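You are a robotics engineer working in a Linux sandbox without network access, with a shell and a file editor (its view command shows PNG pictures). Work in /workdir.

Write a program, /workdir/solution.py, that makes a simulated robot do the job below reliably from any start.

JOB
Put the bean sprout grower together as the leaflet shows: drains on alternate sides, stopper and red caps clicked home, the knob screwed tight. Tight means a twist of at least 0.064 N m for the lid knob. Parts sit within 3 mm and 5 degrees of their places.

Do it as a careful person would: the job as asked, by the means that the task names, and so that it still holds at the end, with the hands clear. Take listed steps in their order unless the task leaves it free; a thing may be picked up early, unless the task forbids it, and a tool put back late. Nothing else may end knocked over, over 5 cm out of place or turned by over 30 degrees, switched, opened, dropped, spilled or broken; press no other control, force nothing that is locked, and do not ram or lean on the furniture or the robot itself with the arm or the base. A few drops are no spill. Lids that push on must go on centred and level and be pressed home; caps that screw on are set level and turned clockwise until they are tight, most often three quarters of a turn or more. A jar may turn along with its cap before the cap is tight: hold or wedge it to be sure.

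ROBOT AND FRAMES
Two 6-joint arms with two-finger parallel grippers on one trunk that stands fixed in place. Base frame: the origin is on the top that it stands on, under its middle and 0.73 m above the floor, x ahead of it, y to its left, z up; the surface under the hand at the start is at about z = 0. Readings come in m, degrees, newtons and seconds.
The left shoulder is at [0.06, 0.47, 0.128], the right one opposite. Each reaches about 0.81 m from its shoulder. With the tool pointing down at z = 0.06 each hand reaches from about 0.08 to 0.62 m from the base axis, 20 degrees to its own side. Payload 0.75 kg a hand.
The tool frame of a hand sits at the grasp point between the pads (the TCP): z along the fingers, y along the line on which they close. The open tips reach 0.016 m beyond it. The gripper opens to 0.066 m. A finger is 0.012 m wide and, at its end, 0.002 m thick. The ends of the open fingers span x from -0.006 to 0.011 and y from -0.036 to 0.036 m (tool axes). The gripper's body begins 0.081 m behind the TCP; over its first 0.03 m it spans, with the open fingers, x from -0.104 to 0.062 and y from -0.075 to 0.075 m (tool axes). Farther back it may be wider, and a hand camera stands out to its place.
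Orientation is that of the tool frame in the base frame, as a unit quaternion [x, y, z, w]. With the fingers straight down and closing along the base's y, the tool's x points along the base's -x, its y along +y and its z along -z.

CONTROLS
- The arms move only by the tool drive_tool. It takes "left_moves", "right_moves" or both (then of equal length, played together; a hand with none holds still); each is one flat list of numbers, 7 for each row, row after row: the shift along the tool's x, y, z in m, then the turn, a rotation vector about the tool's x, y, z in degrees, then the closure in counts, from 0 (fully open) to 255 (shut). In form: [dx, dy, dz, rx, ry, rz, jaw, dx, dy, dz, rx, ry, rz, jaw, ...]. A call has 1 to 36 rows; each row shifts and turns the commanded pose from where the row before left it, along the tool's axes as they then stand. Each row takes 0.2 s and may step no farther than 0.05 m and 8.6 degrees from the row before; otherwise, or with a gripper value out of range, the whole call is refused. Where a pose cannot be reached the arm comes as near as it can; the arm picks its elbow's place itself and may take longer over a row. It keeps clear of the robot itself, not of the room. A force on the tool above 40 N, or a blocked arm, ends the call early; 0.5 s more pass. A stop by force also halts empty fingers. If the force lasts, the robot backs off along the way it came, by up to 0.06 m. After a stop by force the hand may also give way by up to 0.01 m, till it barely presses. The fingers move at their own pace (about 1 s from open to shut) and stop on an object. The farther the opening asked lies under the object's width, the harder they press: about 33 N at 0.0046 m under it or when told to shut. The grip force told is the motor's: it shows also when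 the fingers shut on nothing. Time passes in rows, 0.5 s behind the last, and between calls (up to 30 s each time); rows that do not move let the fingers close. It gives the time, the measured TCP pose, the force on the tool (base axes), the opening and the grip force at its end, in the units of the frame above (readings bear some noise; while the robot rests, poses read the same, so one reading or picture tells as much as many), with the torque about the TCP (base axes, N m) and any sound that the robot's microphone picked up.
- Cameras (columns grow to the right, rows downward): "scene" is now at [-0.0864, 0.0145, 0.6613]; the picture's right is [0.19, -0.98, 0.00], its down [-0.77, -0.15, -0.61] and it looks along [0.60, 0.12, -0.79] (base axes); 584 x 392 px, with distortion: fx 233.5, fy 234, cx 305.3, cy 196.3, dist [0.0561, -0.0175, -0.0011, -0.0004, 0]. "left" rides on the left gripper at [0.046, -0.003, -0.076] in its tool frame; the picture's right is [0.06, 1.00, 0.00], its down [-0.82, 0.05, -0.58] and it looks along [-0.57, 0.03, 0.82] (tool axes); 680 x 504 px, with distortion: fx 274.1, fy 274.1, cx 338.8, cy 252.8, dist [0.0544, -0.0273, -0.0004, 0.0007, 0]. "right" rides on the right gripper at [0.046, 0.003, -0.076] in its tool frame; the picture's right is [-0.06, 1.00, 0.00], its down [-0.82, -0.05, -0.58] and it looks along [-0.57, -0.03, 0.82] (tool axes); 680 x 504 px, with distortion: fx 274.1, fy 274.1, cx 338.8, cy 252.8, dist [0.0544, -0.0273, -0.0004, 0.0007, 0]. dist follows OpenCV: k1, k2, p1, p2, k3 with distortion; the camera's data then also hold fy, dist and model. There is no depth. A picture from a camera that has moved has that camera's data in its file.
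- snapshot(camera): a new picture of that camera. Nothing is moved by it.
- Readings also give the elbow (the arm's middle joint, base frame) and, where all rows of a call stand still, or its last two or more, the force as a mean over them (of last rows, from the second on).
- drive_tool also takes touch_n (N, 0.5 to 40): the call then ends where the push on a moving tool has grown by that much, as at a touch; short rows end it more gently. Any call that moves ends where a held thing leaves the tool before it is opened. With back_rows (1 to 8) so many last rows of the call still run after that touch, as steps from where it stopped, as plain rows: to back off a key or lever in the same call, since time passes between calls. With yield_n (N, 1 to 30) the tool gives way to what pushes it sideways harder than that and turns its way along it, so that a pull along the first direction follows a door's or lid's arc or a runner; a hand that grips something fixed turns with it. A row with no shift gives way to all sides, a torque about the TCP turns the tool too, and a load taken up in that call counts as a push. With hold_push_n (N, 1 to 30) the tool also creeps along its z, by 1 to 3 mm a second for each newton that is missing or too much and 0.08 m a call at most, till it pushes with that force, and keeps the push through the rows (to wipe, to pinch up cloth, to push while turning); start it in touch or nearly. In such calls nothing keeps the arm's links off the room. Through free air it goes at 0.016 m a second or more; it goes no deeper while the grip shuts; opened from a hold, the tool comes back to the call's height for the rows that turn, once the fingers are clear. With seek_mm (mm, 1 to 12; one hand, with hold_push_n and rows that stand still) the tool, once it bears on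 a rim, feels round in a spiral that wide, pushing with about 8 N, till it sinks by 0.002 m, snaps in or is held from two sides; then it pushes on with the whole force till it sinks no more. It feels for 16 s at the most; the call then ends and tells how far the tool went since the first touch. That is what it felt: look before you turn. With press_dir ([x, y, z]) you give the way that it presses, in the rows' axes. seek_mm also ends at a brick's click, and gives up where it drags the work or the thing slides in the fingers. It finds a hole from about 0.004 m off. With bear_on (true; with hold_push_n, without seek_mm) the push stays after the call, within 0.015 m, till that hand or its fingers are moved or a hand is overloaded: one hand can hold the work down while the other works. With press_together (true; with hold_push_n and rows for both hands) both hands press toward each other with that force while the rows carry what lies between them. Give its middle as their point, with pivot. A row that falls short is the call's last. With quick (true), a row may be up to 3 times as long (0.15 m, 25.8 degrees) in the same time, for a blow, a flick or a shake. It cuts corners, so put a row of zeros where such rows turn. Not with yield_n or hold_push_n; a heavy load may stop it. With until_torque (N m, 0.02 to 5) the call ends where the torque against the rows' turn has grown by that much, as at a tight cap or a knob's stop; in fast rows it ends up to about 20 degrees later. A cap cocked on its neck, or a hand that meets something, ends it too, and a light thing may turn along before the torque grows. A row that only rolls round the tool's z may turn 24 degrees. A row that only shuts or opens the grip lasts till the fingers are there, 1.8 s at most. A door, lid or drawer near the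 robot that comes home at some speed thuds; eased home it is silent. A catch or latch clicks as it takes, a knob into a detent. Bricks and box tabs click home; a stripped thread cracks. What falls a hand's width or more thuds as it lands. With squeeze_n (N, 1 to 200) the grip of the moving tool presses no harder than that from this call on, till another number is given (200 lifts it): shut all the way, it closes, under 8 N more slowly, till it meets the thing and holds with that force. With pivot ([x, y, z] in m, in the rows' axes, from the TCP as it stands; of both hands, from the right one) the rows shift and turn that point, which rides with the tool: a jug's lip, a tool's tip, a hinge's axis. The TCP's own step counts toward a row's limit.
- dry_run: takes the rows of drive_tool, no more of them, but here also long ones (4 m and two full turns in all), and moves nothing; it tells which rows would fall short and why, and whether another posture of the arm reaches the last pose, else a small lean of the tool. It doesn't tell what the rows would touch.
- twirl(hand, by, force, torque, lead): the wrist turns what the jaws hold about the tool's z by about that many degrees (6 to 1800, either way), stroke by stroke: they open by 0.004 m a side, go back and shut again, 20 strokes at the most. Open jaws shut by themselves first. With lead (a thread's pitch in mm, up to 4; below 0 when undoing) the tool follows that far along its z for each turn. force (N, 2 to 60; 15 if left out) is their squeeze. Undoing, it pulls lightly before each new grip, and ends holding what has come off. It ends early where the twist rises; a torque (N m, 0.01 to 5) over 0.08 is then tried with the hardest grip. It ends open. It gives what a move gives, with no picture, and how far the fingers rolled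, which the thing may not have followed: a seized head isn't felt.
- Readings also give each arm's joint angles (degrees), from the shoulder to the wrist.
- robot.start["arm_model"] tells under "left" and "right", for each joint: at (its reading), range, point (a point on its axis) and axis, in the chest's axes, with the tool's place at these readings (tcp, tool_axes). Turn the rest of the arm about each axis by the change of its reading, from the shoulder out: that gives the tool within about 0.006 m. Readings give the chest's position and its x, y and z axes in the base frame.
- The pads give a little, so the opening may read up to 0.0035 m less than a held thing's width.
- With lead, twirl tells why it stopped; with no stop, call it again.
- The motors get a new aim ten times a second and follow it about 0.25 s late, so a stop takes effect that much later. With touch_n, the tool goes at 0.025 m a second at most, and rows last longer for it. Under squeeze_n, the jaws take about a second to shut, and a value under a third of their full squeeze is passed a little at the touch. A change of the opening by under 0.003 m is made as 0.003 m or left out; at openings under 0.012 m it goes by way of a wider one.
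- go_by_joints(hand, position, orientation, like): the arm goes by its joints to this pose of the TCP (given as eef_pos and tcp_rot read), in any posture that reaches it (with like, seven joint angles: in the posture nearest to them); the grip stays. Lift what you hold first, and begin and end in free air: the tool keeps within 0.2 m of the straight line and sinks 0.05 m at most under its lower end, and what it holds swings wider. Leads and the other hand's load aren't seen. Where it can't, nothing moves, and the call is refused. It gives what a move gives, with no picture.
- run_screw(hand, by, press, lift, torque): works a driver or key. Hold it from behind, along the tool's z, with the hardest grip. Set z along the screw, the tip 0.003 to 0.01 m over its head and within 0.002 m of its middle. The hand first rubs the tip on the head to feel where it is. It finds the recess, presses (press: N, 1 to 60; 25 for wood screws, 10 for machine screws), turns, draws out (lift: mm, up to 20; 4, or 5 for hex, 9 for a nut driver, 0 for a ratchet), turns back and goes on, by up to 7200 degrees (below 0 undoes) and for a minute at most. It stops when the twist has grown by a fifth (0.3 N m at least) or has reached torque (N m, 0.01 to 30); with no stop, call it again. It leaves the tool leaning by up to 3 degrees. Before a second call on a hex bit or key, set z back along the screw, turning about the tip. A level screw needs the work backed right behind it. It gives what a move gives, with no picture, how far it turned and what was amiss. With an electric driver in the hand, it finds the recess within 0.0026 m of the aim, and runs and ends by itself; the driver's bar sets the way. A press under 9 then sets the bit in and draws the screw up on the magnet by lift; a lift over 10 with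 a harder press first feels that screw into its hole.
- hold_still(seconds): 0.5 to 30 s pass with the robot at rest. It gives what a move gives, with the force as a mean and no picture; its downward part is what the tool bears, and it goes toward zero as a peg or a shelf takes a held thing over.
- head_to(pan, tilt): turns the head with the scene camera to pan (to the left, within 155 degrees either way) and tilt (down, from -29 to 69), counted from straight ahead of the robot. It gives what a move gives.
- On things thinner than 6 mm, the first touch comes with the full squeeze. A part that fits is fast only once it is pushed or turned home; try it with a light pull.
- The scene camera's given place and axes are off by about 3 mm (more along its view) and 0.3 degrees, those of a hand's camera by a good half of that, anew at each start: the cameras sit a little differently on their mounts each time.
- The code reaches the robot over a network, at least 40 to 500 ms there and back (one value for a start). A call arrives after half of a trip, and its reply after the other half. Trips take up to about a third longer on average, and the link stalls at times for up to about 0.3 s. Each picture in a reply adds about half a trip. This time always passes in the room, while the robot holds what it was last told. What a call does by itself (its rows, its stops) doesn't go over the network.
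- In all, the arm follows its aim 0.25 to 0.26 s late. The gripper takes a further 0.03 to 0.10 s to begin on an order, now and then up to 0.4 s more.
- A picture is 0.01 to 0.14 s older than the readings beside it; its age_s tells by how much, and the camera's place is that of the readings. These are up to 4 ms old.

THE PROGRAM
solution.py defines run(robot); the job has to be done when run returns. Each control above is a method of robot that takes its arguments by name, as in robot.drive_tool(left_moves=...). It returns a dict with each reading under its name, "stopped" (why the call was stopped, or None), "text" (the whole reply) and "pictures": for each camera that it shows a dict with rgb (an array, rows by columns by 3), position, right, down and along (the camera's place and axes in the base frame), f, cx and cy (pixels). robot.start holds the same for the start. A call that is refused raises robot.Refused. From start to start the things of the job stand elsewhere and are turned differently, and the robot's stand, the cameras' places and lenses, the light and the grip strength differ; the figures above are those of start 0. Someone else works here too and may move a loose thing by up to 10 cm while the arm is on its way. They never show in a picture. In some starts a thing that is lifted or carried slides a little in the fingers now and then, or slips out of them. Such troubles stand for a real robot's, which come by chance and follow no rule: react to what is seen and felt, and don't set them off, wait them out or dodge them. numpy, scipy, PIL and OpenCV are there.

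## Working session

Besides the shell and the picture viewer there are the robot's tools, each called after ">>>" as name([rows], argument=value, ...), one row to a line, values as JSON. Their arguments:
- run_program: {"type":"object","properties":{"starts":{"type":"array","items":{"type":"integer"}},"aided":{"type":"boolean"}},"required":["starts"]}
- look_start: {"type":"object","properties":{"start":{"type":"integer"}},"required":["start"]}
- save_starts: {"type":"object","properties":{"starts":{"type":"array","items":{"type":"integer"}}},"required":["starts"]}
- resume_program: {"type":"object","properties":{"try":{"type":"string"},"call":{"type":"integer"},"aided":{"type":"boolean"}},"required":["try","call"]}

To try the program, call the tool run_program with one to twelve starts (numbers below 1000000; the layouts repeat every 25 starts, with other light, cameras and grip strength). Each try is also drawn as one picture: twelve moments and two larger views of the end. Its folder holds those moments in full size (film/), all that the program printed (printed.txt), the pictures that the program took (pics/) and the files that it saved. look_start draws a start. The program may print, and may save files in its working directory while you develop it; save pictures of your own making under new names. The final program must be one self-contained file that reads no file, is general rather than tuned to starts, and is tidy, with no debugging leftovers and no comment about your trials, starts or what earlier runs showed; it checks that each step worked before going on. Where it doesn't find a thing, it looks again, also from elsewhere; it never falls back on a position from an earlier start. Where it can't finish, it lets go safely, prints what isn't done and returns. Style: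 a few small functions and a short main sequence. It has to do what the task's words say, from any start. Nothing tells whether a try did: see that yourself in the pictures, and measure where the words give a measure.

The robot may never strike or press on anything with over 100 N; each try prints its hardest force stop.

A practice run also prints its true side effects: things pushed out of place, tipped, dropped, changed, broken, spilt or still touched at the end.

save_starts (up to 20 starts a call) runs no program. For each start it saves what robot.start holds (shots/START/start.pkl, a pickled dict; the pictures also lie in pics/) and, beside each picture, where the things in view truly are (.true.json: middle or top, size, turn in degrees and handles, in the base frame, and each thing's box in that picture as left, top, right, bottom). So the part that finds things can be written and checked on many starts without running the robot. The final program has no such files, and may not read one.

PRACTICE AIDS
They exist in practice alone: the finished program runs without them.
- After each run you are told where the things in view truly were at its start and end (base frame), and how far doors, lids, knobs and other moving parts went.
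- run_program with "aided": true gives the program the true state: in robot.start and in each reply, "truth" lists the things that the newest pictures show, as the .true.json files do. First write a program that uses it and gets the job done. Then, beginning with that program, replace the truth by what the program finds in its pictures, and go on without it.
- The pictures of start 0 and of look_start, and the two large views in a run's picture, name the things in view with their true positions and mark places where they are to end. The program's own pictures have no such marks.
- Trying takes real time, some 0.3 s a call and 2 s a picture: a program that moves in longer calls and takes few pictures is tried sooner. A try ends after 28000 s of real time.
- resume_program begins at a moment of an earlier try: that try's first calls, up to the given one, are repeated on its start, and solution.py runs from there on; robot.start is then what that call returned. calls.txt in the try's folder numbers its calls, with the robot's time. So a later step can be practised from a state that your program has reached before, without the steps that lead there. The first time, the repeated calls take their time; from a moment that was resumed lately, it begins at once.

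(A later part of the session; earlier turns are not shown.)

```bash
cd /workdir; cat src/g_job.py src/c_vision.py
```

```text
# ---------------------------------------------------------------- taking parts

# For each kind: how high above its foot the fingers bite, and how wide it is there.
BITES = {BASIN: (39, 8), GREEN: (28, 2.2), BLUE: (28, 2.2), MESH: (17, 4.7), LID: (23, 22), CAP: (20.5, 16), KNOB: (16, 28), STOPPER: (27, 11)}
TIP = 8  # how far the bite lies beyond the TCP
LEANS = 0, 5, -5, 10, -10, 15, -15, 20, -20, 30, -30


def grips(shape):
    """The tool poses, in a part's frame, by which it can be held, each with its lean."""
    height, width = BITES[shape]
    if shape in (BASIN, *TRAYS):
        holds = [pose(rz=wall) @ pose(shape.half - 0.4 - width / 2, 0, height, rz=side)
                 for wall in range(0, 360, 90) for side in (90, -90)]
    else:
        holds = [pose(z=height, rz=yaw) for yaw in range(0, 360, 180 if shape is MESH else 15)]
    return [(hold @ DOWN @ pose(ry=lean) @ pose(z=-TIP), lean) for lean in LEANS for hold in holds]


def upright(T):
    """A tool pose turned about its bite till it points straight down."""
    x, y, z = carry(T, np.array([0, 0, TIP]))
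    return pose(x, y, z, rz=np.degrees(np.arctan2(-T[0, 1], T[1, 1]))) @ DOWN @ pose(z=-TIP)


def look_pose(part, grip):
    return pose(z=45 if part.shape.round else 70) @ part.T @ grip


def take_cost(bench, arm, part, grip):
    return (bench.hazard(arm, part.T @ grip, BITES[part.shape][1] + 18, [part])
            + bench.hazard(arm, look_pose(part, grip), OPEN, [part]))


def put_cost(bench, arm, part, T):
    ignore = [part] + [p for p in bench.stack if p.shape is MESH]
    poses = [T, pose(z=50) @ T] + [upright(T)] * part.shape.round
    return sum(bench.hazard(arm, U, BITES[part.shape][1] + 10, ignore) for U in poses) / 2


def stretch(T):
    """How far a pose is from the nearer and from the farther shoulder."""
    return sorted(norm((T[:3, 3] - shoulder)[:2]) for shoulder in SHOULDERS.values())


def leisure(part, base):
    """How well a part can wait: those near the stack and small ones that only one hand reaches cannot."""
    return min(apart(part.T, base.T), 200) / 10 - part.shape.round * np.clip(stretch(part.T)[1] - 600, 0, 90) / 12


def alike(A, B):
    """Whether two grips bite at the same spot and in the same direction."""
    return apart(A, B) < 15 and abs(A[:3, 1] @ B[:3, 1]) > 0.8


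def plan(bench, parts, base, place):
    """The easiest arm, part, grip and place on the base."""
    places = [place @ pose(rz=turn) for turn in range(0, 360, 15 if parts[0].shape.round else 360)]
    best = (np.inf,)
    for arm in bench.arms:
        puts = {}
        for part in sorted(parts, key=lambda part: leisure(part, base)):
            for grip, lean in grips(part.shape):
                cost = abs(lean) / 5 + leisure(part, base) + 8 * sum(alike(grip, g) for g in part.tried)
                cost += take_cost(bench, arm, part, grip) if cost < best[0] else np.inf
                for place in places if cost < min(best[0], 1000) else ():
                    key = (np.round(place @ grip, 2) + 0.0).tobytes()
                    if key not in puts:
                        puts[key] = put_cost(bench, arm, part, base.T @ place @ grip)
                    if cost + puts[key] < best[0]:
                        best = cost + puts[key], arm, part, grip, place
    if best[0] > 70:
        raise Unreachable(f"no hand can bring the {parts[0].shape.name} to its place")
    note("plan", best[0], best[1].side, vector(best[2].T), "grip", yaw_of(best[3] @ DOWN), tilt_of(best[3] @ DOWN), "place", yaw_of(best[4]))
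    return best[1:]


def find(bench, picture, part, prior, spread):
    """Whether a picture shows a part near a pose; if so, the part's pose is put right."""
    fit = locate(picture, part.shape, prior, spread, bench.solids(part))
    note("  find", part.shape.name, vector(inv(prior) @ fit.T), "share %.2f count %d score %.2f" % (fit.share, fit.count, fit.score))
    found = fit.share > (0.5 if part in bench.stack else 0.55) and fit.count > 14
    if found:
        part.T = fit.T
    return found


def find_standing(bench, picture, part):
    """Finds a part upright where it was, or else askew if it has been left loose on the stack."""
    spread = (4, 4, 0.7, 0.3, 0.3, 0.01) if part.shape.round else (4, 4, 2, 0.7, 0.7, 2)
    return (find(bench, picture, part, level(part.T, part.z), spread)
            or part.z > 0 and part not in bench.stack
            and find(bench, picture, part, level(part.T, part.z + 10), (6, 6, 10, 9, 9, 4)))


def replace(bench, part):
    """Searches for a loose part that is not where it was."""
    bench.parts.remove(part)
    bench.misses.append(part.T)
    bench.hunt(part.shape, part.T[:3, 3])


def find_drain(bench, arm, tray):
    """Looks into a tray from above to see on which side its drain pipe stands."""
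    near = arm.joints + 100 * WRIST[2] * -np.sign(arm.joints[5])
    picture = bench.look(arm, tray.T[:3, 3] + (0, 0, 20), 190, (0, 12), near=near)
    if not find_standing(bench, picture, tray):
        return replace(bench, tray)
    turn = pipe_turn(picture, tray.shape, tray.T, bench.solids(tray))
    if turn is not None:
        tray.T, tray.drain_known = tray.T @ pose(rz=turn), True


def look_at(bench, arm, part, grip):
    """Goes over a part and looks. True if it lies as was thought."""
    thought = part.T
    bench.travel(arm, look_pose(part, grip))
    if not find_standing(bench, arm.camera.picture(), part):
        replace(bench, part)
        return False
    return apart(part.T, thought) < 10 and abs(yaw_of(inv(thought) @ part.T)) < 8


def holds(arm, shape):
    """Whether the fingers stand as far apart as they do on a part."""
    width = BITES[shape][1]
    return abs(arm.width - width) < 1.2 + 0.1 * width


def take(bench, arm, part, grip):
    """Grips a part that the hand has just looked at."""
    T = (part.T if part.z else level(part.T, part.T[2, 3])) @ grip
    part.tried.append(grip)
    arm.opening = BITES[part.shape][1] + 19
    arm.move(pose(z=25) @ T, 20)
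    arm.move(pose(z=1) @ T, 6)
    arm.settle(T, 2, 3)
    note("  at grip", vector(inv(T) @ arm.tool))
    arm.set_jaws(0)
    note("  closed", arm.width)
    arm.hold(part)
    part.home = part.home if part.z else level(part.T)
    if not holds(arm, part.shape):
        raise Trouble(f"the {part.shape.name} is not in the fingers")


def fetch(bench, shape, base, place):
    """Grips a part of a kind so that it can be put in a place on the base."""
    for _ in range(8):
        if not bench.loose(shape):
            bench.hunt(shape, base.T[:3, 3] + (160, 0, 0))
        arm, part, grip, turned = plan(bench, bench.loose(shape), base, place)
        bench.park(bench.other(arm))
        arm.opening = OPEN
        if shape in TRAYS and not part.drain_known:
            find_drain(bench, arm, part)
        elif look_at(bench, arm, part, grip):
            take(bench, arm, part, grip)
            return arm, part, turned
    raise Trouble(f"no {shape.name} is seen well enough to be taken")


# ---------------------------------------------------------------- vision


TABLE_RGB = np.array([0.70, 0.55, 0.36], np.float32)
TINTS = {"white": lambda r, g, b: np.minimum(r, b),
         "cream": lambda r, g, b: np.minimum(r, b),
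         "green": lambda r, g, b: 2.5 * np.maximum(g - np.maximum(0.9 * r, b), -0.03),
         "blue": lambda r, g, b: 2 * np.maximum(b - np.maximum(0.8 * r, 0.9 * g), -0.05),
         "red": lambda r, g, b: np.maximum(r - 1.3 * g, -0.03),
         "wood": lambda r, g, b: np.maximum(6 * (r - 1.1 * g - 0.26 * b) / (r + g + b + 0.2), -0.1),
         "black": lambda r, g, b: 2 * np.maximum(b - 0.8 * r - 0.25 * g, -0.19)}
HUES = {"white": lambda r, g, b: (b > 0.62 * r) & (r > 0.95 * g) & (r > 0.33),
        "cream": lambda r, g, b: (b > 0.565 * r) & (b < 0.8 * r) & (r > g) & (r > 0.3),
        "green": lambda r, g, b: (g > 1.1 * r) & (g > 1.15 * b),
        "blue": lambda r, g, b: (b > 1.2 * r) & (b > 1.1 * g) & (b > 0.1),
        "red": lambda r, g, b: (r > 1.75 * g) & (r > 0.2),
        "wood": lambda r, g, b: (r > 1.36 * g) & (r < 1.7 * g) & (r > 0.25),
        "black": lambda r, g, b: (g < 0.27) & (b > (0.35 + 1.5 * g) * r) & (b < 1.35 * r) & (r > 0.9 * g)}


class Picture:
    """A picture whose colours are balanced on the table, and where it was taken from."""

    def __init__(self, shot, place, gains):
        self.shot, self.place = shot, place
        self.rgb = shot["rgb"].astype(np.float32) / 255 * gains
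        self.smooth = cv2.GaussianBlur(self.rgb, (0, 0), 0.7)
        self.size = np.array(self.rgb.shape[1::-1])
        self.tints = {}

    def project(self, P):
        """The pixels of points given in the camera's frame."""
        shot = self.shot
        z = np.maximum(P[..., 2], 1)
        x, y = P[..., 0] / z, P[..., 1] / z
        k1, k2, p1, p2 = shot["dist"][:4]
        r = np.minimum(x * x + y * y, 2.6)
        d = 1 + k1 * r + k2 * r * r
        return np.stack([shot["f"] * (x * d + 2 * p1 * x * y + p2 * (r + 2 * x * x)) + shot["cx"],
                         shot["fy"] * (y * d + p1 * (r + 2 * y * y) + 2 * p2 * x * y) + shot["cy"]], -1)

    def pixels(self, P):
        return self.project(carry(inv(self.place), P))

    def shows(self, uv, margin=4):
        return ((uv > margin) & (uv < self.size - 1 - margin)).all(-1)

    def tint(self, colour, closing=1):
        """An image that is high where a colour is well lit, with holes up to a size closed."""
        if (colour, closing) not in self.tints:
            image = TINTS[colour](*cv2.split(self.smooth))
            disc = cv2.getStructuringElement(cv2.MORPH_ELLIPSE, (closing, closing))
            self.tints[colour, closing] = cv2.morphologyEx(image, cv2.MORPH_CLOSE, disc)
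        return self.tints[colour, closing]

    def has(self, colour, uv):
        """Whether the pixels are of a colour."""
        return HUES[colour](*np.moveaxis(sample(self.smooth, uv), -1, 0))


def sample(image, uv):
    flat = uv.reshape(-1, uv.shape[-2], 2).astype(np.float32)
    values = cv2.remap(image, flat, None, cv2.INTER_LINEAR, borderMode=cv2.BORDER_REPLICATE)
    return values.reshape(uv.shape[:-1] + image.shape[2:])


def camera_place(shot):
    """Where the robot reckons that a picture was taken from."""
    T = pose(*np.multiply(shot["position"], 1000))
    T[:3, :3] = Rotation.from_matrix(np.c_[shot["right"], shot["down"], shot["along"]]).as_matrix()
    return T


def table_gains(shot):
    """The channel gains that give the table its usual colour."""
    picture = Picture(shot, camera_place(shot), 1)
    uv = picture.pixels(np.mgrid[80:500:6, -400:400:6, 0:1].reshape(3, -1).T)
    rgb = sample(picture.rgb, uv[picture.shows(uv)]) + 0.01
    wooden = (rgb[:, 0] > 1.25 * rgb[:, 2]) & (rgb[:, 0] > rgb[:, 1]) & (rgb[:, 0] < 1.7 * rgb[:, 1])
    return TABLE_RGB / np.median(rgb[wooden], axis=0)


def hidden(points, eye, solids):
    """Which points have one of the (shape, pose) solids between them and the eye."""
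    length = norm(eye - points, axis=1)
    way = (eye - points) / length[:, None]
    hit = np.zeros(len(points), bool)
    for shape, T in solids:
        nearest, reach = ((T[:3, 3] - points) * way).sum(1), shape.reach
        near = (norm(np.cross(T[:3, 3] - points, way), axis=1) < reach) & (nearest > -reach) & ~hit
        if near.any():
            steps = np.maximum(nearest[near] - reach, 1.5)[:, None] + np.arange(0, 2 * reach, 2.5)
            steps = np.minimum(steps, length[near, None] - 10)
            path = points[near, None] + way[near, None] * steps[..., None]
            hit[near] = shape.inside(carry(inv(T), path)).any(1)
    return hit


def seen_edges(picture, shape, T, solids):
    """A part's edge points in view, their pixels' normals toward its lit side and the outer ones."""
    eye, view = picture.place[:3, 3], inv(picture.place) @ T
    own_eye = carry(inv(T), eye)
    rows = shape.edges(own_eye)
    points, tangent, inward, rank = rows[:, :3], rows[:, 3:6], rows[:, 6:9], rows[:, 9]
    uv = picture.project(carry(view, points))
    along = picture.project(carry(view, points + 0.1 * tangent)) - uv
    normal = np.c_[along[:, 1], -along[:, 0]] / (norm(along, axis=1)[:, None] + 1e-9)
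    normal *= np.sign(((picture.project(carry(view, points + 0.1 * inward)) - uv) * normal).sum(1))[:, None]
    keep = picture.shows(uv) & (carry(view, points)[:, 2] > 30)
    keep &= (rank == 2) | (shape.rim * scale_at(picture, T) > 3.5 - 1.2 * rank)
    keep[keep] = ~hidden(carry(T, (points - 0.3 * inward)[keep]), eye, [(shape, T)] + solids)
    if shape is STOPPER:
        beside = points - inward
        beyond = beside + 50 * (beside - own_eye) / norm(beside - own_eye, axis=1)[:, None]
        keep &= ~hidden(beyond, own_eye, [(shape, np.eye(4))])
    return points[keep], normal[keep], rank[keep] == 2


def scale_at(picture, T):
    """Pixels per mm at a pose."""
    return picture.shot["f"] / max((inv(picture.place) @ T)[2, 3], 40)


def tint_for(picture, shape, T):
    closing = 2 * int(4.5 * scale_at(picture, T) + 0.5) + 1 if shape is MESH else 1
    return picture.tint(shape.colour, closing)


def shifted(points, steps):
    """The points under each of many poses, given as vectors."""
    turns = Rotation.from_rotvec(steps[:, 3:], degrees=True).as_matrix()
    return points @ turns.transpose(0, 2, 1) + steps[:, None, :3]


def contrast(image, uv, normal, width):
    """How clearly the image steps up across each point, from -1 to 1."""
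    if width > 1.5:
        image = cv2.blur(image, (2 * int(width * 0.7) + 1,) * 2)
    step = sample(image, uv + width * normal) - sample(image, uv - width * normal)
    if image.ndim == 3:
        step = norm(step, axis=-1)
    return step / (abs(step) + 0.1)


def anneal(score, spread, reach):
    """The best of random steps within a spread, drawn ever closer; reach is their size in pixels."""
    random = np.random.default_rng(0)
    best, size = np.zeros((1, 6)), 1.0
    while True:
        steps = best[random.integers(len(best), size=500)] + size * random.normal(size=(500, 6))
        steps = np.r_[best, steps]
        values = score(steps * spread, max(1.5, 0.6 * size * reach)) - 0.002 * (steps ** 2).sum(1)
        best = steps[np.argsort(-values)[:12]]
        size *= 0.6
        if size * reach < 0.6:
            return best[0] * spread


def align(picture, parts, frame, spread, solids):
    """The move, within a spread about a frame, that lays the parts' outlines on the picture's."""
    outlines, reach = [], 0
    for shape, T in parts:
        points, normal, outer = seen_edges(picture, shape, T, solids)
        if outer.sum() >= 10:
            points = carry(inv(frame) @ T, points)
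            outlines.append((tint_for(picture, shape, T), points, normal))
            if shape is not MESH:
                outlines.append((picture.smooth, points, normal))
            lever = np.radians(max(spread[3:])) * norm(points, axis=1).mean()
            reach = max(reach, scale_at(picture, T) * max(*spread[:3], lever))
    if not outlines:
        return np.eye(4)
    view = inv(picture.place) @ frame

    def score(steps, width):
        values = []
        for image, points, normal in outlines:
            use = slice(None, None, 1 + len(points) * len(outlines) // 150)
            uv = picture.project(carry(view, shifted(points[use], steps)))
            values.append(contrast(image, uv, normal[use], width))
        return np.hstack(values).mean(1)

    return frame @ pose(*anneal(score, spread, reach)) @ inv(frame)


def slopes_across(image, uv, normal, reach):
    """The image's slope along each normal, every half pixel within a reach."""
    line = uv[:, None] + np.arange(-reach - 1, reach + 1.01, 0.5)[:, None] * normal[:, None]
    along = np.c_[-normal[:, 1], normal[:, 0]][:, None]
    values = sum(sample(image, line + k * along) for k in (-1, 0, 1)) / 3
    return values[:, 2:] - values[:, :-2]


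def find_steps(picture, shape, T, edges, reach, sharp=False):
    """How far along its normal each edge point finds its step in the picture, and how strong that is."""
    points, normal, outer = edges
    uv = picture.pixels(carry(T, points))
    if sharp and shape is not MESH:
        slope = norm(slopes_across(picture.smooth, uv, normal, reach), axis=2)
    else:
        slope = slopes_across(tint_for(picture, shape, T), uv, normal, reach)
    d = np.arange(-reach, reach + 0.01, 0.5)
    a, b, c = slope[:, :-2], slope[:, 1:-1], slope[:, 2:]
    peaks = b * (b >= a) * (b > c) * np.exp(-0.5 * (d / reach) ** 2)
    i, k = np.arange(len(uv)), peaks.argmax(1)
    bend = np.minimum(a - 2 * b + c, -1e-6)
    return d[k] + 0.25 * np.clip((a - c) / bend, -2, 2)[i, k], peaks[i, k]


class Fit:
    """A part's pose as a picture shows it.

    share is the part of its edges in view that agree, count their number, and score how well
    edges and colour together bear it out."""

    def __init__(self, T, cov, share=0.0, count=0, score=0.0):
        self.T, self.cov, self.share, self.count, self.score = T, cov, share, count, score


def refine(picture, shape, T, prior, spread, solids):
    """Fits a part's edges to a fraction of a pixel, starting at T and keeping near the prior."""
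    pull = np.diag(np.r_[spread, 0.2] ** -2.0)
    for k, reach in enumerate((max(3, 1.5 * scale_at(picture, T)), 2, 2, 1.5, 1.5)):
        if k in (0, 2):
            edges = points, normal, outer = seen_edges(picture, shape, T, solids)
        if outer.sum() < 10:
            return Fit(prior, np.diag(spread ** 2))
        offset, strength = find_steps(picture, shape, T, edges, reach, sharp=k > 1)
        uv = picture.project(carry(inv(picture.place) @ T, shifted(points, 0.01 * np.eye(7, 6, -1))))
        slopes = np.c_[((uv[1:] - uv[0]) * normal).sum(2).T * 100, np.ones(len(points))]
        trust = np.clip(strength / 0.04, 0, 1) ** 2 / 0.6 ** 2
        away, step = np.r_[vector(inv(prior) @ T), 0], np.zeros(7)
        for _ in range(5):
            weighted = slopes.T * trust / (1 + ((offset - slopes @ step) / (0.4 * reach)) ** 2) ** 2
            step = np.linalg.solve(weighted @ slopes + pull, weighted @ offset - pull @ away)
        T = T @ pose(*step[:6])
    crisp = (abs(offset) < 0.8) & (strength > 0.04)
    offset, strength = find_steps(picture, shape, T, edges, 1.5)
    agree = (abs(offset) < 1.2) & (strength > 0.012) | crisp & (shape is not MESH)
    uv, normal = picture.pixels(carry(T, points[outer])), normal[outer]
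    score = (agree.mean() * contrast(tint_for(picture, shape, T), uv, normal, 1.5).mean()
             * picture.has(shape.colour, uv + normal * max(2, 2 * scale_at(picture, T))).mean())
    return Fit(T, inv(weighted @ slopes + pull)[:6, :6], agree.mean(), agree.sum(), score)


def locate(picture, shape, prior, spread, solids=()):
    """Finds a part near a prior pose; spread is the doubt about it along and about its axes."""
    spread, solids = np.array(spread, float), list(solids)
    T = align(picture, [(shape, prior)], prior, spread, solids) @ prior
    return refine(picture, shape, T, prior, spread, solids)


def blobs(picture, shape, count=6):
    """The likeliest places on the table for a part of this size and colour."""
    step, half = (2 if shape.round else 4), shape.half
    grid = np.moveaxis(np.mgrid[-20:600:step, -600:600:step, 0:1][..., 0], 0, -1) + [0, 0, shape.waist]
    uv = picture.pixels(grid)
    top_view = (picture.has(shape.colour, uv) & picture.shows(uv)).astype(np.float32)
    x, y = np.mgrid[-28:29, -28:29] * step
    yaws, scores = np.radians(np.arange(0, 90, 90 if shape.round else 10)), []
    for c, s in zip(np.cos(yaws), np.sin(yaws)):
        out = (np.hypot(x, y) if shape.round else np.maximum(abs(c * x + s * y), abs(c * y - s * x))) - half
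        inner, outer = (out > -25) & (out < 0), (out > 6) & (out < 18)
        scores.append(cv2.filter2D(top_view, -1, inner / inner.sum() - outer / outer.sum()))
    best = np.max(scores, axis=0)
    for _ in range(count):
        i, j = np.unravel_index(best.argmax(), best.shape)
        if best[i, j] > 0.2:
            yield pose(*grid[i, j, :2], rz=np.degrees(yaws[np.argmax([score[i, j] for score in scores])]))
        best[norm(grid - grid[i, j], axis=2) < 1.3 * half + 4] = 0


def search(picture, shape, solids):
    """All parts of a kind that the picture shows standing on the table, the clearest first."""
    spread = (4, 4, 0.7, 0.3, 0.3, 0.1) if shape.round else (8, 8, 2, 0.3, 0.3, 6)
    turns = (0, 90, 180, 270) if shape is MESH else (0,)
    fits = [max((locate(picture, shape, T @ pose(rz=turn), spread, solids) for turn in turns),
                key=lambda fit: fit.score) for T in blobs(picture, shape)]
    clear = [fit for fit in fits if fit.score > 0.22 and fit.count > (30 if shape.round else 60)]
    return sorted(clear, key=lambda fit: -fit.score)


def pipe_turn(picture, shape, T, solids):
    """The quarter turn that brings a tray's x axis onto its drain pipe, if one spot stands out."""
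    grey = np.log(picture.smooth.sum(2) + 0.15)
    detail = abs(grey - cv2.GaussianBlur(grey, (0, 0), max(1.5, 2 * scale_at(picture, T))))
    marks = {}
    for turn in (0, 90, 180, 270):
        pipe = T @ pose(rz=turn) @ pose(PIPE_X)
        top = carry(pipe, np.mgrid[-4:5, -4:5, 21:25:3].reshape(3, -1).T)
        room = carry(pipe, np.mgrid[-7:8:7, -7:8:7, 21:22].reshape(3, -1).T)
        if not hidden(room, picture.place[:3, 3], [(shape, T)] + solids).any():
            marks[turn] = sample(detail, picture.pixels(top)).mean()
    note("  pipe marks", {k: int(v * 1000) for k, v in marks.items()})
    ranked = sorted(marks, key=marks.get, reverse=True)
    if len(ranked) > 2 and marks[ranked[0]] > max(0.035, 1.6 * marks[ranked[1]]):
        return ranked[0]
    return None
```

```bash
cd /workdir; ls runs | tail -5; cat dev/nt; cat dev/logger.py; ls runs/*025*/ | head -30
```

```text
025_start215
025_start230
025_start232
025_start233
025_start249
#!/bin/bash
# nt RUN START FROM_PATTERN NTH LINES
awk -v p="$3" -v n="$4" '$0~p{c++} c>=n' /workdir/runs/$1_start$2/notes.txt | head -$5 | cut -c1-190 | sed 's/  */ /g; s/\([0-9]\.[0-9]\)[0-9]*\([] ]\)/\1\2/g; s/share/sh/; s/count/n/; s/ score.*//; s/\[ /[/g; s/ \]/]/g; s/-0\.0* /0 /g' | tr '\n' ';'; echo; echo
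# ---- dev logging
import pickle, time, traceback
np.set_printoptions(precision=2,suppress=True,linewidth=170)
LOG=[]; TRUTH=[]
NOTES=open('notes.txt','w')
def note(*a): print(*a,file=NOTES,flush=True)
NAMES={'drip basin':BASIN,'sprouting tray':GREEN,'watering tray':BLUE,'seed mesh':MESH,'grower lid':LID,'siphon cap':CAP,'lid knob':KNOB,'basin stopper':STOPPER}
class Spy:
    def __init__(s,robot): s._r=robot; s.start=robot.start; s.Refused=robot.Refused; s.n=0; s.bench=None; s._keep('start',{},robot.start)
    def _keep(s,name,kw,r):
        e={k:v for k,v in r.items() if k not in('pictures',)}; e['call']=name; e['kw']=kw; e['n']=s.n; e['tag']=name
        e['pictures']={c:{k:v for k,v in p.items() if k!='rgb'}|{'png':cv2.imencode('.png',p['rgb'][:,:,::-1])[1]} for c,p in r.get('pictures',{}).items()}
        b=getattr(s,'bench',None)
        if b: e['state']=dict(parts=[(p.shape.name,p.T) for p in b.parts],errors={c.name:c.errors for c in(b.head,b.left.camera,b.right.camera)},arms={a.side:(a.joints,a.command,a.band.copy(),a.width) for a in b.arms},zs=[(p.z,p.drain_known,p.home) for p in b.parts],stack=[b.parts.index(p) for p in b.stack if p in b.parts],hands={a.side:(a.opening,a.load and (a.load.shape.name,a.grip,b.parts.index(a.load) if a.load in b.parts else None)) for a in b.arms})
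        LOG.append(e)
        if 'truth' in r: TRUTH[:]=r['truth']
        extra=[l for l in r['text'].split('\n') if not l.startswith(('left_','right_','chest','head','time_s','truth','stops so far')) and 'joints allow' not in l and l.strip()]
        if name not in('start','snapshot') and (r['stopped'] or extra): note('   #',s.n,name,r['stopped'],[x[:300] for x in extra])
    def __getattr__(s,name):
        def call(**kw):
            s.n+=1; r=getattr(s._r,name)(**kw); s._keep(name,kw,r); return r
        return call
def true_near(name,T):
    c=[t for t in TRUTH if NAMES.get(t['name']) is name]
    if not c: return None
    t=min(c,key=lambda t:norm(np.array(t['centre'])*1e3-carry(T,np.array([0,0,name.height/2]))))
    return '<%d %d %d yaw %d tilt %d>'%(*(np.array(t['centre'])*1e3).round(),t['yaw'],t['tilt'])
def dev(main):
    def run(robot):
        spy=Spy(robot)
        try: main(spy)
        except Trouble as t: print('GAVE UP',t); note(traceback.format_exc())
        except Exception: print(traceback.format_exc()[-600:]); note(traceback.format_exc())
        pickle.dump(LOG,open('log.pkl','wb'))
    return run
def restore(robot,run,i):
    import glob
    L=pickle.load(open(glob.glob(f'/workdir/runs/{run}*')[0]+'/log.pkl','rb'))
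    def dec(r):
        for p in r['pictures'].values(): p['rgb']=cv2.imdecode(p['png'],1)[:,:,::-1].copy()
        return r
    now=robot.start; robot.start=dec(L[0]); b=Bench(robot); robot.start=now; LOG[:]=[{k:v for k,v in L[0].items()}]+L[1:i+1]; robot.n=i
    for p in L[0]['pictures'].values(): del p['rgb']
    by={s.name:s for s in KIT}
    first=next(r for r in L[1:] if 'scene' in r['pictures'] and r['call']=='snapshot'); b.overviews.append(b.head.picture(dec(first)['pictures']['scene'])); del first['pictures']['scene']['rgb']
    b.parts=[Part(by[n],T) for n,T in next(r['state']['parts'] for r in L if len(r.get('state',{}).get('parts',[]))>=14)]; b.map_clutter()
    st=L[min(i+1,len(L)-1)]['state']; b.parts=[Part(by[n],T) for n,T in st['parts']]; b.stack=[b.parts[k] for k in st['stack']]
    for p,z in zip(b.parts,st['zs']): p.z,p.drain_known,p.home=z
    for c in(b.head,b.left.camera,b.right.camera): c.errors=st['errors'][c.name]
    st=L[i]['state']
    for a in b.arms:
        a.joints,a.command,a.band,a.width=st['arms'][a.side]; a.opening,load=st['hands'][a.side]; a.load=load and (b.parts[load[2]] if len(load)>2 else min(b.loose(by[load[0]]),key=lambda p:norm((p.T-a.tool@load[1])[:3,3]))); a.grip=load and load[1]
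        if a.side+'_eef_pos' in now: a.read(now)
    robot.bench=b; return b
runs/025_start201/:
calls.txt
film
film.png
log.pkl
notes.txt
pics
printed.txt
solution.py

runs/025_start203/:
calls.txt
film
film.png
log.pkl
notes.txt
pics
printed.txt
solution.py

runs/025_start209/:
calls.txt
film
film.png
log.pkl
notes.txt
pics
printed.txt
solution.py
```

```bash
cd /workdir; grep -n "=====\|TROUBLE" runs/025_start233/notes.txt | head -40; n=$(grep -n "TROUBLE" runs/025_start233/notes.txt | head -1 | cut -d: -f1); sed -n "$((n-62)),$((n+12))p" runs/025_start233/notes.txt | cut -c1-170 | grep -v "travel\|aim" | sed 's/  */ /g'
```

```text
30:===== stopper 32
51:===== green tray 63
80:===== mesh 88
104:===== cap 111
125:===== green tray 133
151:===== mesh 155
169:===== cap 174
217:  TROUBLE the cap does not snap in 230
263:  TROUBLE the cap is not to be seen 277
287:===== green tray 308
314:===== mesh 332
336:===== cap 354
358:===== blue tray 380
384:===== cap 402
413:  TROUBLE the cap is not to be seen 431
426:  TROUBLE no hand can bring the cap to its place 442
432:  TROUBLE no hand can bring the cap to its place 445
438:  TROUBLE no hand can bring the cap to its place 448
444:  TROUBLE no hand can bring the cap to its place 451
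450:  TROUBLE no hand can bring the cap to its place 454
 find mesh [-0.11 -1.31 0.41 0.12 -0.24 0.02] share 0.95 count 110 score 0.67
 at grip [ 0.11 -0.81 -1.6 0.02 0.16 -0.01]
 closed 4.8999999999999995
 look left 5.9
 find green tray [-0.23 0. 2.97 0.05 0.12 0.33] share 0.75 count 113 score 0.35
 find mesh [-0.16 -0.39 2.97 -0.13 0.76 0.03] share 0.91 count 98 score 0.69
 landing [-0.62 0.04 0.15 -0.01 1.27 -0.1 ] <215 19 164 yaw 90 tilt 14>
 down [-1.4 -0.38 1.31 -0.36 -0.14 -0.31]
 find mesh [-3.29 0.26 0.7 -0.13 -0.97 0.65] share 0.86 count 43 score 0.51
 sits [-3.29 0.26 0.7 -0.13 -0.97 0.65] <215 16 107 yaw 90 tilt 0>
===== cap 174
plan 14.19880834024433 right [483.07 -94.56 0. -0. -0. -90. ] grip -120.00000000000004 4.999999999999992 place -45.000000000000014
 find cap [ 0.39 -0.72 -0.48 -0.07 0.05 0. ] share 0.96 count 67 score 0.62
 at grip [ 0.01 -0.34 -1.12 0.17 0.04 -0.12]
 closed 16.7
 find cap [-0.05 0.51 -0.32 0.26 0.41 -0. ] share 0.94 count 51 score 0.55
 find green tray [-1.22 0.62 -1.44 0.12 1.65 0.07] share 0.87 count 110 score 0.56
 find green tray [ 1.28 -1.01 0.78 0.01 0.19 0.03] share 0.84 count 101 score 0.13
 landing [ 0.27 -0.22 0. -0.95 0.95 -0.44] <215 53 127 yaw 47 tilt 1> <215 16 109 yaw 90 tilt 0>
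 sunk [ 2.01 1.27 14.43 0.84 -1.78 -0.21]
 find cap [-1. -1.34 -1.97 -0.45 0.92 -0. ] share 0.91 count 49 score 0.57
 find green tray [-0.32 0.58 -0.92 -0.04 1.22 -0. ] share 0.88 count 112 score 0.62
 find green tray [ 0.96 -0.65 0.5 -0.14 0.17 0.06] share 0.65 count 77 score 0.13
 landing [ 0.54 0.27 0. -0.37 0.54 0.28] <215 55 130 yaw 47 tilt 3> <215 17 109 yaw 90 tilt 0>
 sunk [ 1.19 1.22 12.27 0.53 -1.2 0.05]
 find cap [-0.78 -1.15 -1.73 -1.15 0.71 -0. ] share 1.00 count 53 score 0.65
 find green tray [ 0.17 0. 0.55 0.31 0.11 -0.05] share 0.93 count 118 score 0.72
 find green tray [ 0.23 0.17 0.58 0.09 0.15 -0.03] share 0.64 count 77 score 0.16
 landing [-0.06 -0.3 -0. -0.04 -0.67 0.45] <216 57 132 yaw 46 tilt 5> <215 17 109 yaw 90 tilt 0>
 sunk [ 3.61 5.92 7.68 1.19 -1.51 -0.08]
 push [ 4.86 5.28 6.93 1.34 -1.72 -0.2 ] [-0.2, -4.5, -0.5]
 push [ 5.2 5.7 6.91 1.45 -1.7 -0.21] [2.7, 9.1, 10.2]
 push [ 5.29 5.99 7.04 1.74 -2.13 -0.18] [3.3, 10.2, 10.8]
 push [ 5.58 6.21 6.77 2.03 -2.55 -0.15] [2.7, 6.7, 13.4]
 push [ 5.61 6.29 6.43 2.19 -2.87 -0.12] [1.2, 7.5, 16.3]
 push [ 5.91 6.72 5.77 2.47 -3.18 -0.16] [1.6, 5.3, 16.8]
 push [ 5.94 7.09 4.93 2.63 -3.51 -0.14] [2.2, 4.4, 18.5]
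 push [ 6.11 7.45 4.68 2.89 -3.7 -0.12] [0.1, 2.9, 20.1]
 push [ 7.04 8.32 4.43 3.18 -4.13 -0.26] [0.4, 2.1, 24.1]
 push [ 7.27 8.69 4.08 3.45 -4.44 -0.4 ] [1.8, 3.6, 25.9]
 push [ 8.21 9.43 3.63 3.74 -4.87 -0.54] [0.5, 5.5, 28.6]
 push [ 8.37 10.65 3.08 4.03 -5.3 -0.58] [0.7, 5.8, 31.4]
 push [ 9.64 11.96 2.22 4.44 -5.7 -0.55] [0.6, 7.6, 32.5]
 TROUBLE the cap does not snap in 230
 look left 1.0
 find green tray [ 1.05 -1.37 1.53 -0.08 0.47 0.06] share 0.90 count 135 score 0.48
plan 14.221601406415365 right [481.95 -93.8 0. 0. 0. -89.87] grip -75.00000000000003 4.999999999999992 place -90.00000000000001
 find cap [-2. 6.33 0.2 0.07 -0.05 0. ] share 0.36 count 25 score 0.17
 look right 1.1
 hunted cap [492.58 -95.1 -0. 0.02 0.03 -0. ] score 0.31
```

View /workdir/runs/025_start201/film.png

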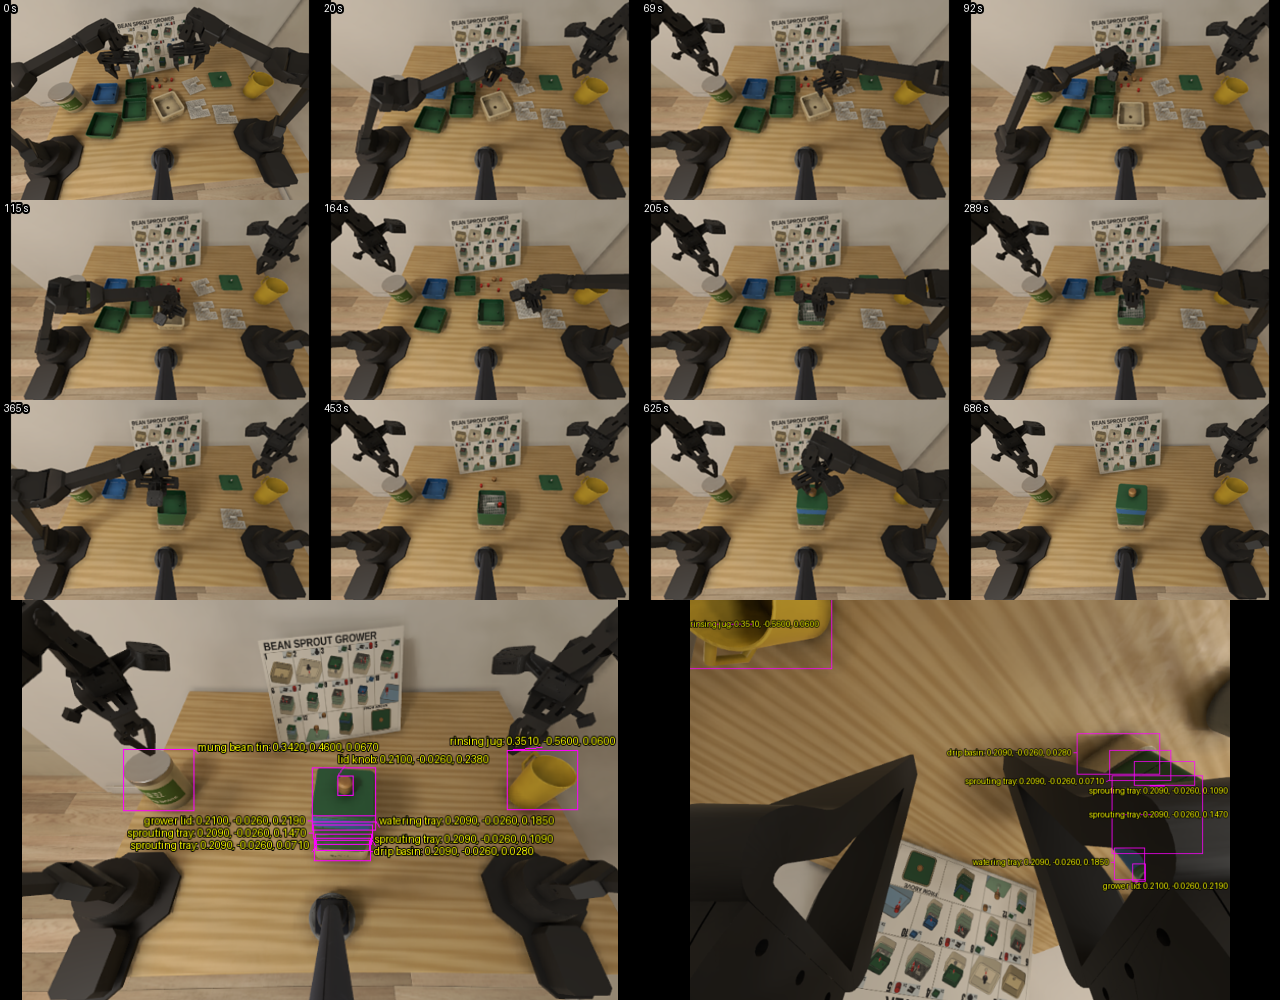

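```bash
cd /workdir; cat > dev/sunk.py <<'E'
import sys,glob,re
for d in sorted(sum((glob.glob(f'/workdir/runs/{r}_*') for r in sys.argv[1:]),[])):
    kind=None; seq=[]
    def flush():
        if kind in('cap','stopper','knob') and len(seq)>1: print(d[-12:],kind,' | '.join(seq))
    for l in open(d+'/notes.txt'):
        if l.startswith('====='): flush(); kind=l.split()[1]; seq=[]
        elif l.startswith('  sunk'): seq.append(' '.join('%.1f'%float(x) for x in re.findall(r'-?\d+\.\d*',l)[:3]))
        elif 'TROUBLE' in l and kind in('cap','stopper','knob'): seq.append(l.strip()[8:40])
    flush()
E
python3 dev/sunk.py 023 024 025 | cut -c1-220
```

```text
023_start100 knob -0.2 -0.9 3.2 | the right arm has not got there  | the left arm has not got there ( | the right arm has not got there  | no knob is seen well enough to b | no knob is seen well enough to b
023_start103 knob -0.1 1.0 3.9 | the right arm has not got there  | the left arm has not got there ( | the left arm has not got there ( | no knob is seen well enough to b | no knob is seen well enough to b
023_start105 knob -0.2 -0.4 3.1 | the right arm has not got there  | the right arm has not got there  | the left arm has not got there ( | the left arm has not got there ( | the left arm has not got there (
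023_start106 stopper the basin is not to be seen 69 | the basin is not to be seen 110 | the basin is not to be seen 151 | the basin is not to be seen 193 | the basin is not to be seen 235
023_start107 cap the left arm has not got there ( | 0.0 -0.4 -0.8
023_start107 knob 0.1 -0.3 2.6 | the right arm has not got there  | the left arm has not got there ( | the right arm has not got there  | the knob is not in the fingers 4 | no knob is seen well enough to b
023_start108 stopper the stopper is not seen in the h | the stopper is not seen in the h | -0.4 0.2 0.5
023_start108 cap no hand can reach it 332 | no hand can reach it 333 | no hand can reach it 333 | no hand can reach it 333 | no hand can reach it 333
023_start110 cap the left arm has not got there ( | the left arm has not got there ( | the left arm has not got there ( | the left arm has not got there ( | -1.1 1.2 1.1
023_start110 knob 1.0 -2.7 4.5 | the right arm has not got there  | the left arm has not got there ( | the right arm has not got there  | no knob is seen well enough to b | the left arm has not got there (
023_start111 cap the left arm has not got there ( | the left arm has not got there ( | the left arm has not got there ( | the left arm has not got there ( | the right arm has not got there 
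023_start113 cap -0.9 -0.9 14.3 | -0.7 2.9 6.9
023_start113 cap the left arm has not got there ( | the left arm has not got there ( | the left arm has not got there ( | 1.3 -0.9 1.3
023_start113 knob 0.7 2.6 11.3 | -0.8 2.0 2.7 | the right arm has not got there  | the left arm has not got there ( | the right arm has not got there  | the right arm has not got there  | the right arm has not got there 
023_start117 stopper -1.6 0.4 6.8 | 0.4 -0.3 0.4
023_start117 cap -2.5 -0.3 7.2 | the cap does not snap in 149 | 0.3 0.5 0.7
023_start117 knob -0.0 -0.1 2.7 | the right arm has not got there  | the left arm has not got there ( | no knob is seen well enough to b | no knob is seen well enough to b | the knob is not to be seen 691
023_start118 stopper 1.8 -0.2 6.4 | 0.9 0.1 2.9
023_start118 cap the left arm has not got there ( | the cap is not to be seen 550 | the cap is not to be seen 580 | the cap is not to be seen 610 | the cap is not to be seen 640
024_start207 stopper the stopper is not in the finger | -0.2 0.9 0.9
024_start208 cap no hand can bring the cap to its | the left arm has no clear way 31 | the left arm has not got there 3 | the cap is not to be seen 368 | the cap is not to be seen 400 | the cap is not to be seen 432
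024_start214 cap -0.8 0.6 14.1 | -0.6 -0.8 -0.2
024_start214 knob 1.0 1.7 11.2 | 0.9 0.4 3.6
024_start219 cap 0.3 1.7 15.1 | -0.3 -0.9 0.4
025_start232 stopper the stopper is not in the finger | -0.8 -0.4 1.7
025_start233 cap 2.0 1.3 14.4 | 1.2 1.2 12.3 | 3.6 5.9 7.7 | the cap does not snap in 230 | the cap is not to be seen 277 | -0.3 -0.3 -1.1
025_start233 cap the cap is not to be seen 431 | no hand can bring the cap to its | no hand can bring the cap to its | no hand can bring the cap to its | no hand can bring the cap to its | no hand can bring the cap to it
025_start249 stopper 2.7 -0.5 8.6 | 1.2 -0.7 1.3
```

```bash
cd /workdir; cat > /tmp/p.py <<'E'
import sys,glob,re,numpy as np
R={}
for d in sorted(sum((glob.glob(f'/workdir/runs/{r}_*') for r in ('023','024','025')),[])):
    kind=None; seq=[]
    def flush(ok):
        if kind in('cap','stopper') and seq and ok: R.setdefault(kind,[]).append((len(seq)-1,max(np.hypot(*s[:2]) for s in seq),max(np.hypot(*(s-seq[0])[:2]) for s in seq),seq[0][2],seq[-1][2]))
    for l in open(d+'/notes.txt'):
        v=lambda: np.array([float(x) for x in re.findall(r'-?\d+\.\d*',l)[:3]])
        if l.startswith('====='): flush(True); kind=l.split()[1]; seq=[]
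        elif l.startswith('  sunk'): seq=[v()]
        elif l.startswith('  push'): seq.append(v())
        elif 'TROUBLE' in l: seq=[]
for k,r in R.items():
    r=np.array(r); print(k,len(r)); print(np.percentile(r,[0,10,50,90,97,100],axis=0).round(1))
E
python3 /tmp/p.py
```

```text
stopper 31
[[ 3.   0.5  0.6 -0.6 -3.1]
 [ 3.   1.1  1.3 -0.1 -2.1]
 [ 5.   3.   2.7  0.7 -1.2]
 [ 8.   4.9  4.7  1.7 -0.5]
 [ 9.1  5.1  5.7  2.1  0. ]
 [10.   5.3  6.1  2.8  1.5]]
cap 115
[[ 0.   0.4  0.  -1.1 -2.9]
 [ 1.4  0.7  0.3 -0.2 -1.6]
 [ 5.   1.6  0.9  0.5 -0.7]
 [ 6.6  2.4  2.1  1.2 -0.1]
 [ 7.   3.9  2.3  2.2  0.5]
 [ 8.   4.5  3.2  6.9  5. ]]
```

```bash
cd /workdir; cat dev/ed.py; grep -h -A1 "drawn" runs/02[45]_*/notes.txt | grep "find" | cut -c1-110 | sed 's/  */ /g'; python3 -m pyflakes --version; python3 -m pycodestyle --version; python3 -m flake8 --version
```

```text
def sub(f,a,b):
    f=f if '/' in f else __import__('glob').glob(f'/workdir/src/{f}_*.py')[0]
    s=open(f).read(); assert s.count(a)==1,(f,s.count(a),a); open(f,'w').write(s.replace(a,b))
 find basin [-0.24 1.06 3.26 1.57 0.4 0.03] share 0.87 count 110 score 0.58
 find basin [-0.22 1.11 1.51 1.08 0.77 -0.01] share 0.98 count 128 score 0.72
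 find basin [ 0.23 -0.17 -0.19 0.25 -0.14 -0.4 ] share 0.96 count 130 score 0.68
 find basin [-0.29 0.51 1.95 -0.04 -0.15 -0.39] share 0.91 count 119 score 0.71
 find basin [ 1.61 -0.11 -0.29 0.45 0.22 -0.24] share 0.97 count 116 score 0.72
 find basin [-0.25 0.04 1.43 -0.02 0.62 0.85] share 0.86 count 107 score 0.59
 find basin [-0.58 1.31 0.06 -0.39 0.36 0.77] share 0.98 count 128 score 0.67
 find basin [-0.52 -0.13 2.29 0. 0.87 0.66] share 0.90 count 91 score 0.65
 find basin [ 1.47 0.15 1.91 -0.83 -1.1 -0.44] share 0.92 count 122 score 0.68
 find basin [-0.32 0.51 0.41 -0.13 0.13 0.35] share 1.00 count 129 score 0.73
 find basin [ 0.92 -0.26 2.48 -0.27 -1.36 0.04] share 0.91 count 115 score 0.66
 find basin [ 1.3 -0.53 2.68 -0.28 -1.48 0.24] share 0.92 count 115 score 0.65
 find basin [-0.56 0.62 1.47 0.87 0.1 0.47] share 0.88 count 112 score 0.63
 find basin [-0.3 1.28 2.35 1.38 0.2 0.21] share 0.88 count 114 score 0.57
 find basin [-0.46 0.56 1.41 1.42 1.12 0.18] share 0.96 count 124 score 0.70
 find basin [0.21 0.05 0.34 0.27 0.45 0.51] share 0.99 count 140 score 0.66
 find basin [-0.32 0.29 2.59 -0.38 -1.42 -0.07] share 0.92 count 120 score 0.68
 find basin [-0.21 0.16 3.44 -0.97 -1.13 -0.03] share 0.92 count 123 score 0.72
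 find basin [ 0.05 -0.02 0.57 -0.02 0.17 0.09] share 0.99 count 130 score 0.69
python3.13: No module named pyflakes
python3.13: No module named pycodestyle
python3.13: No module named flake8
```

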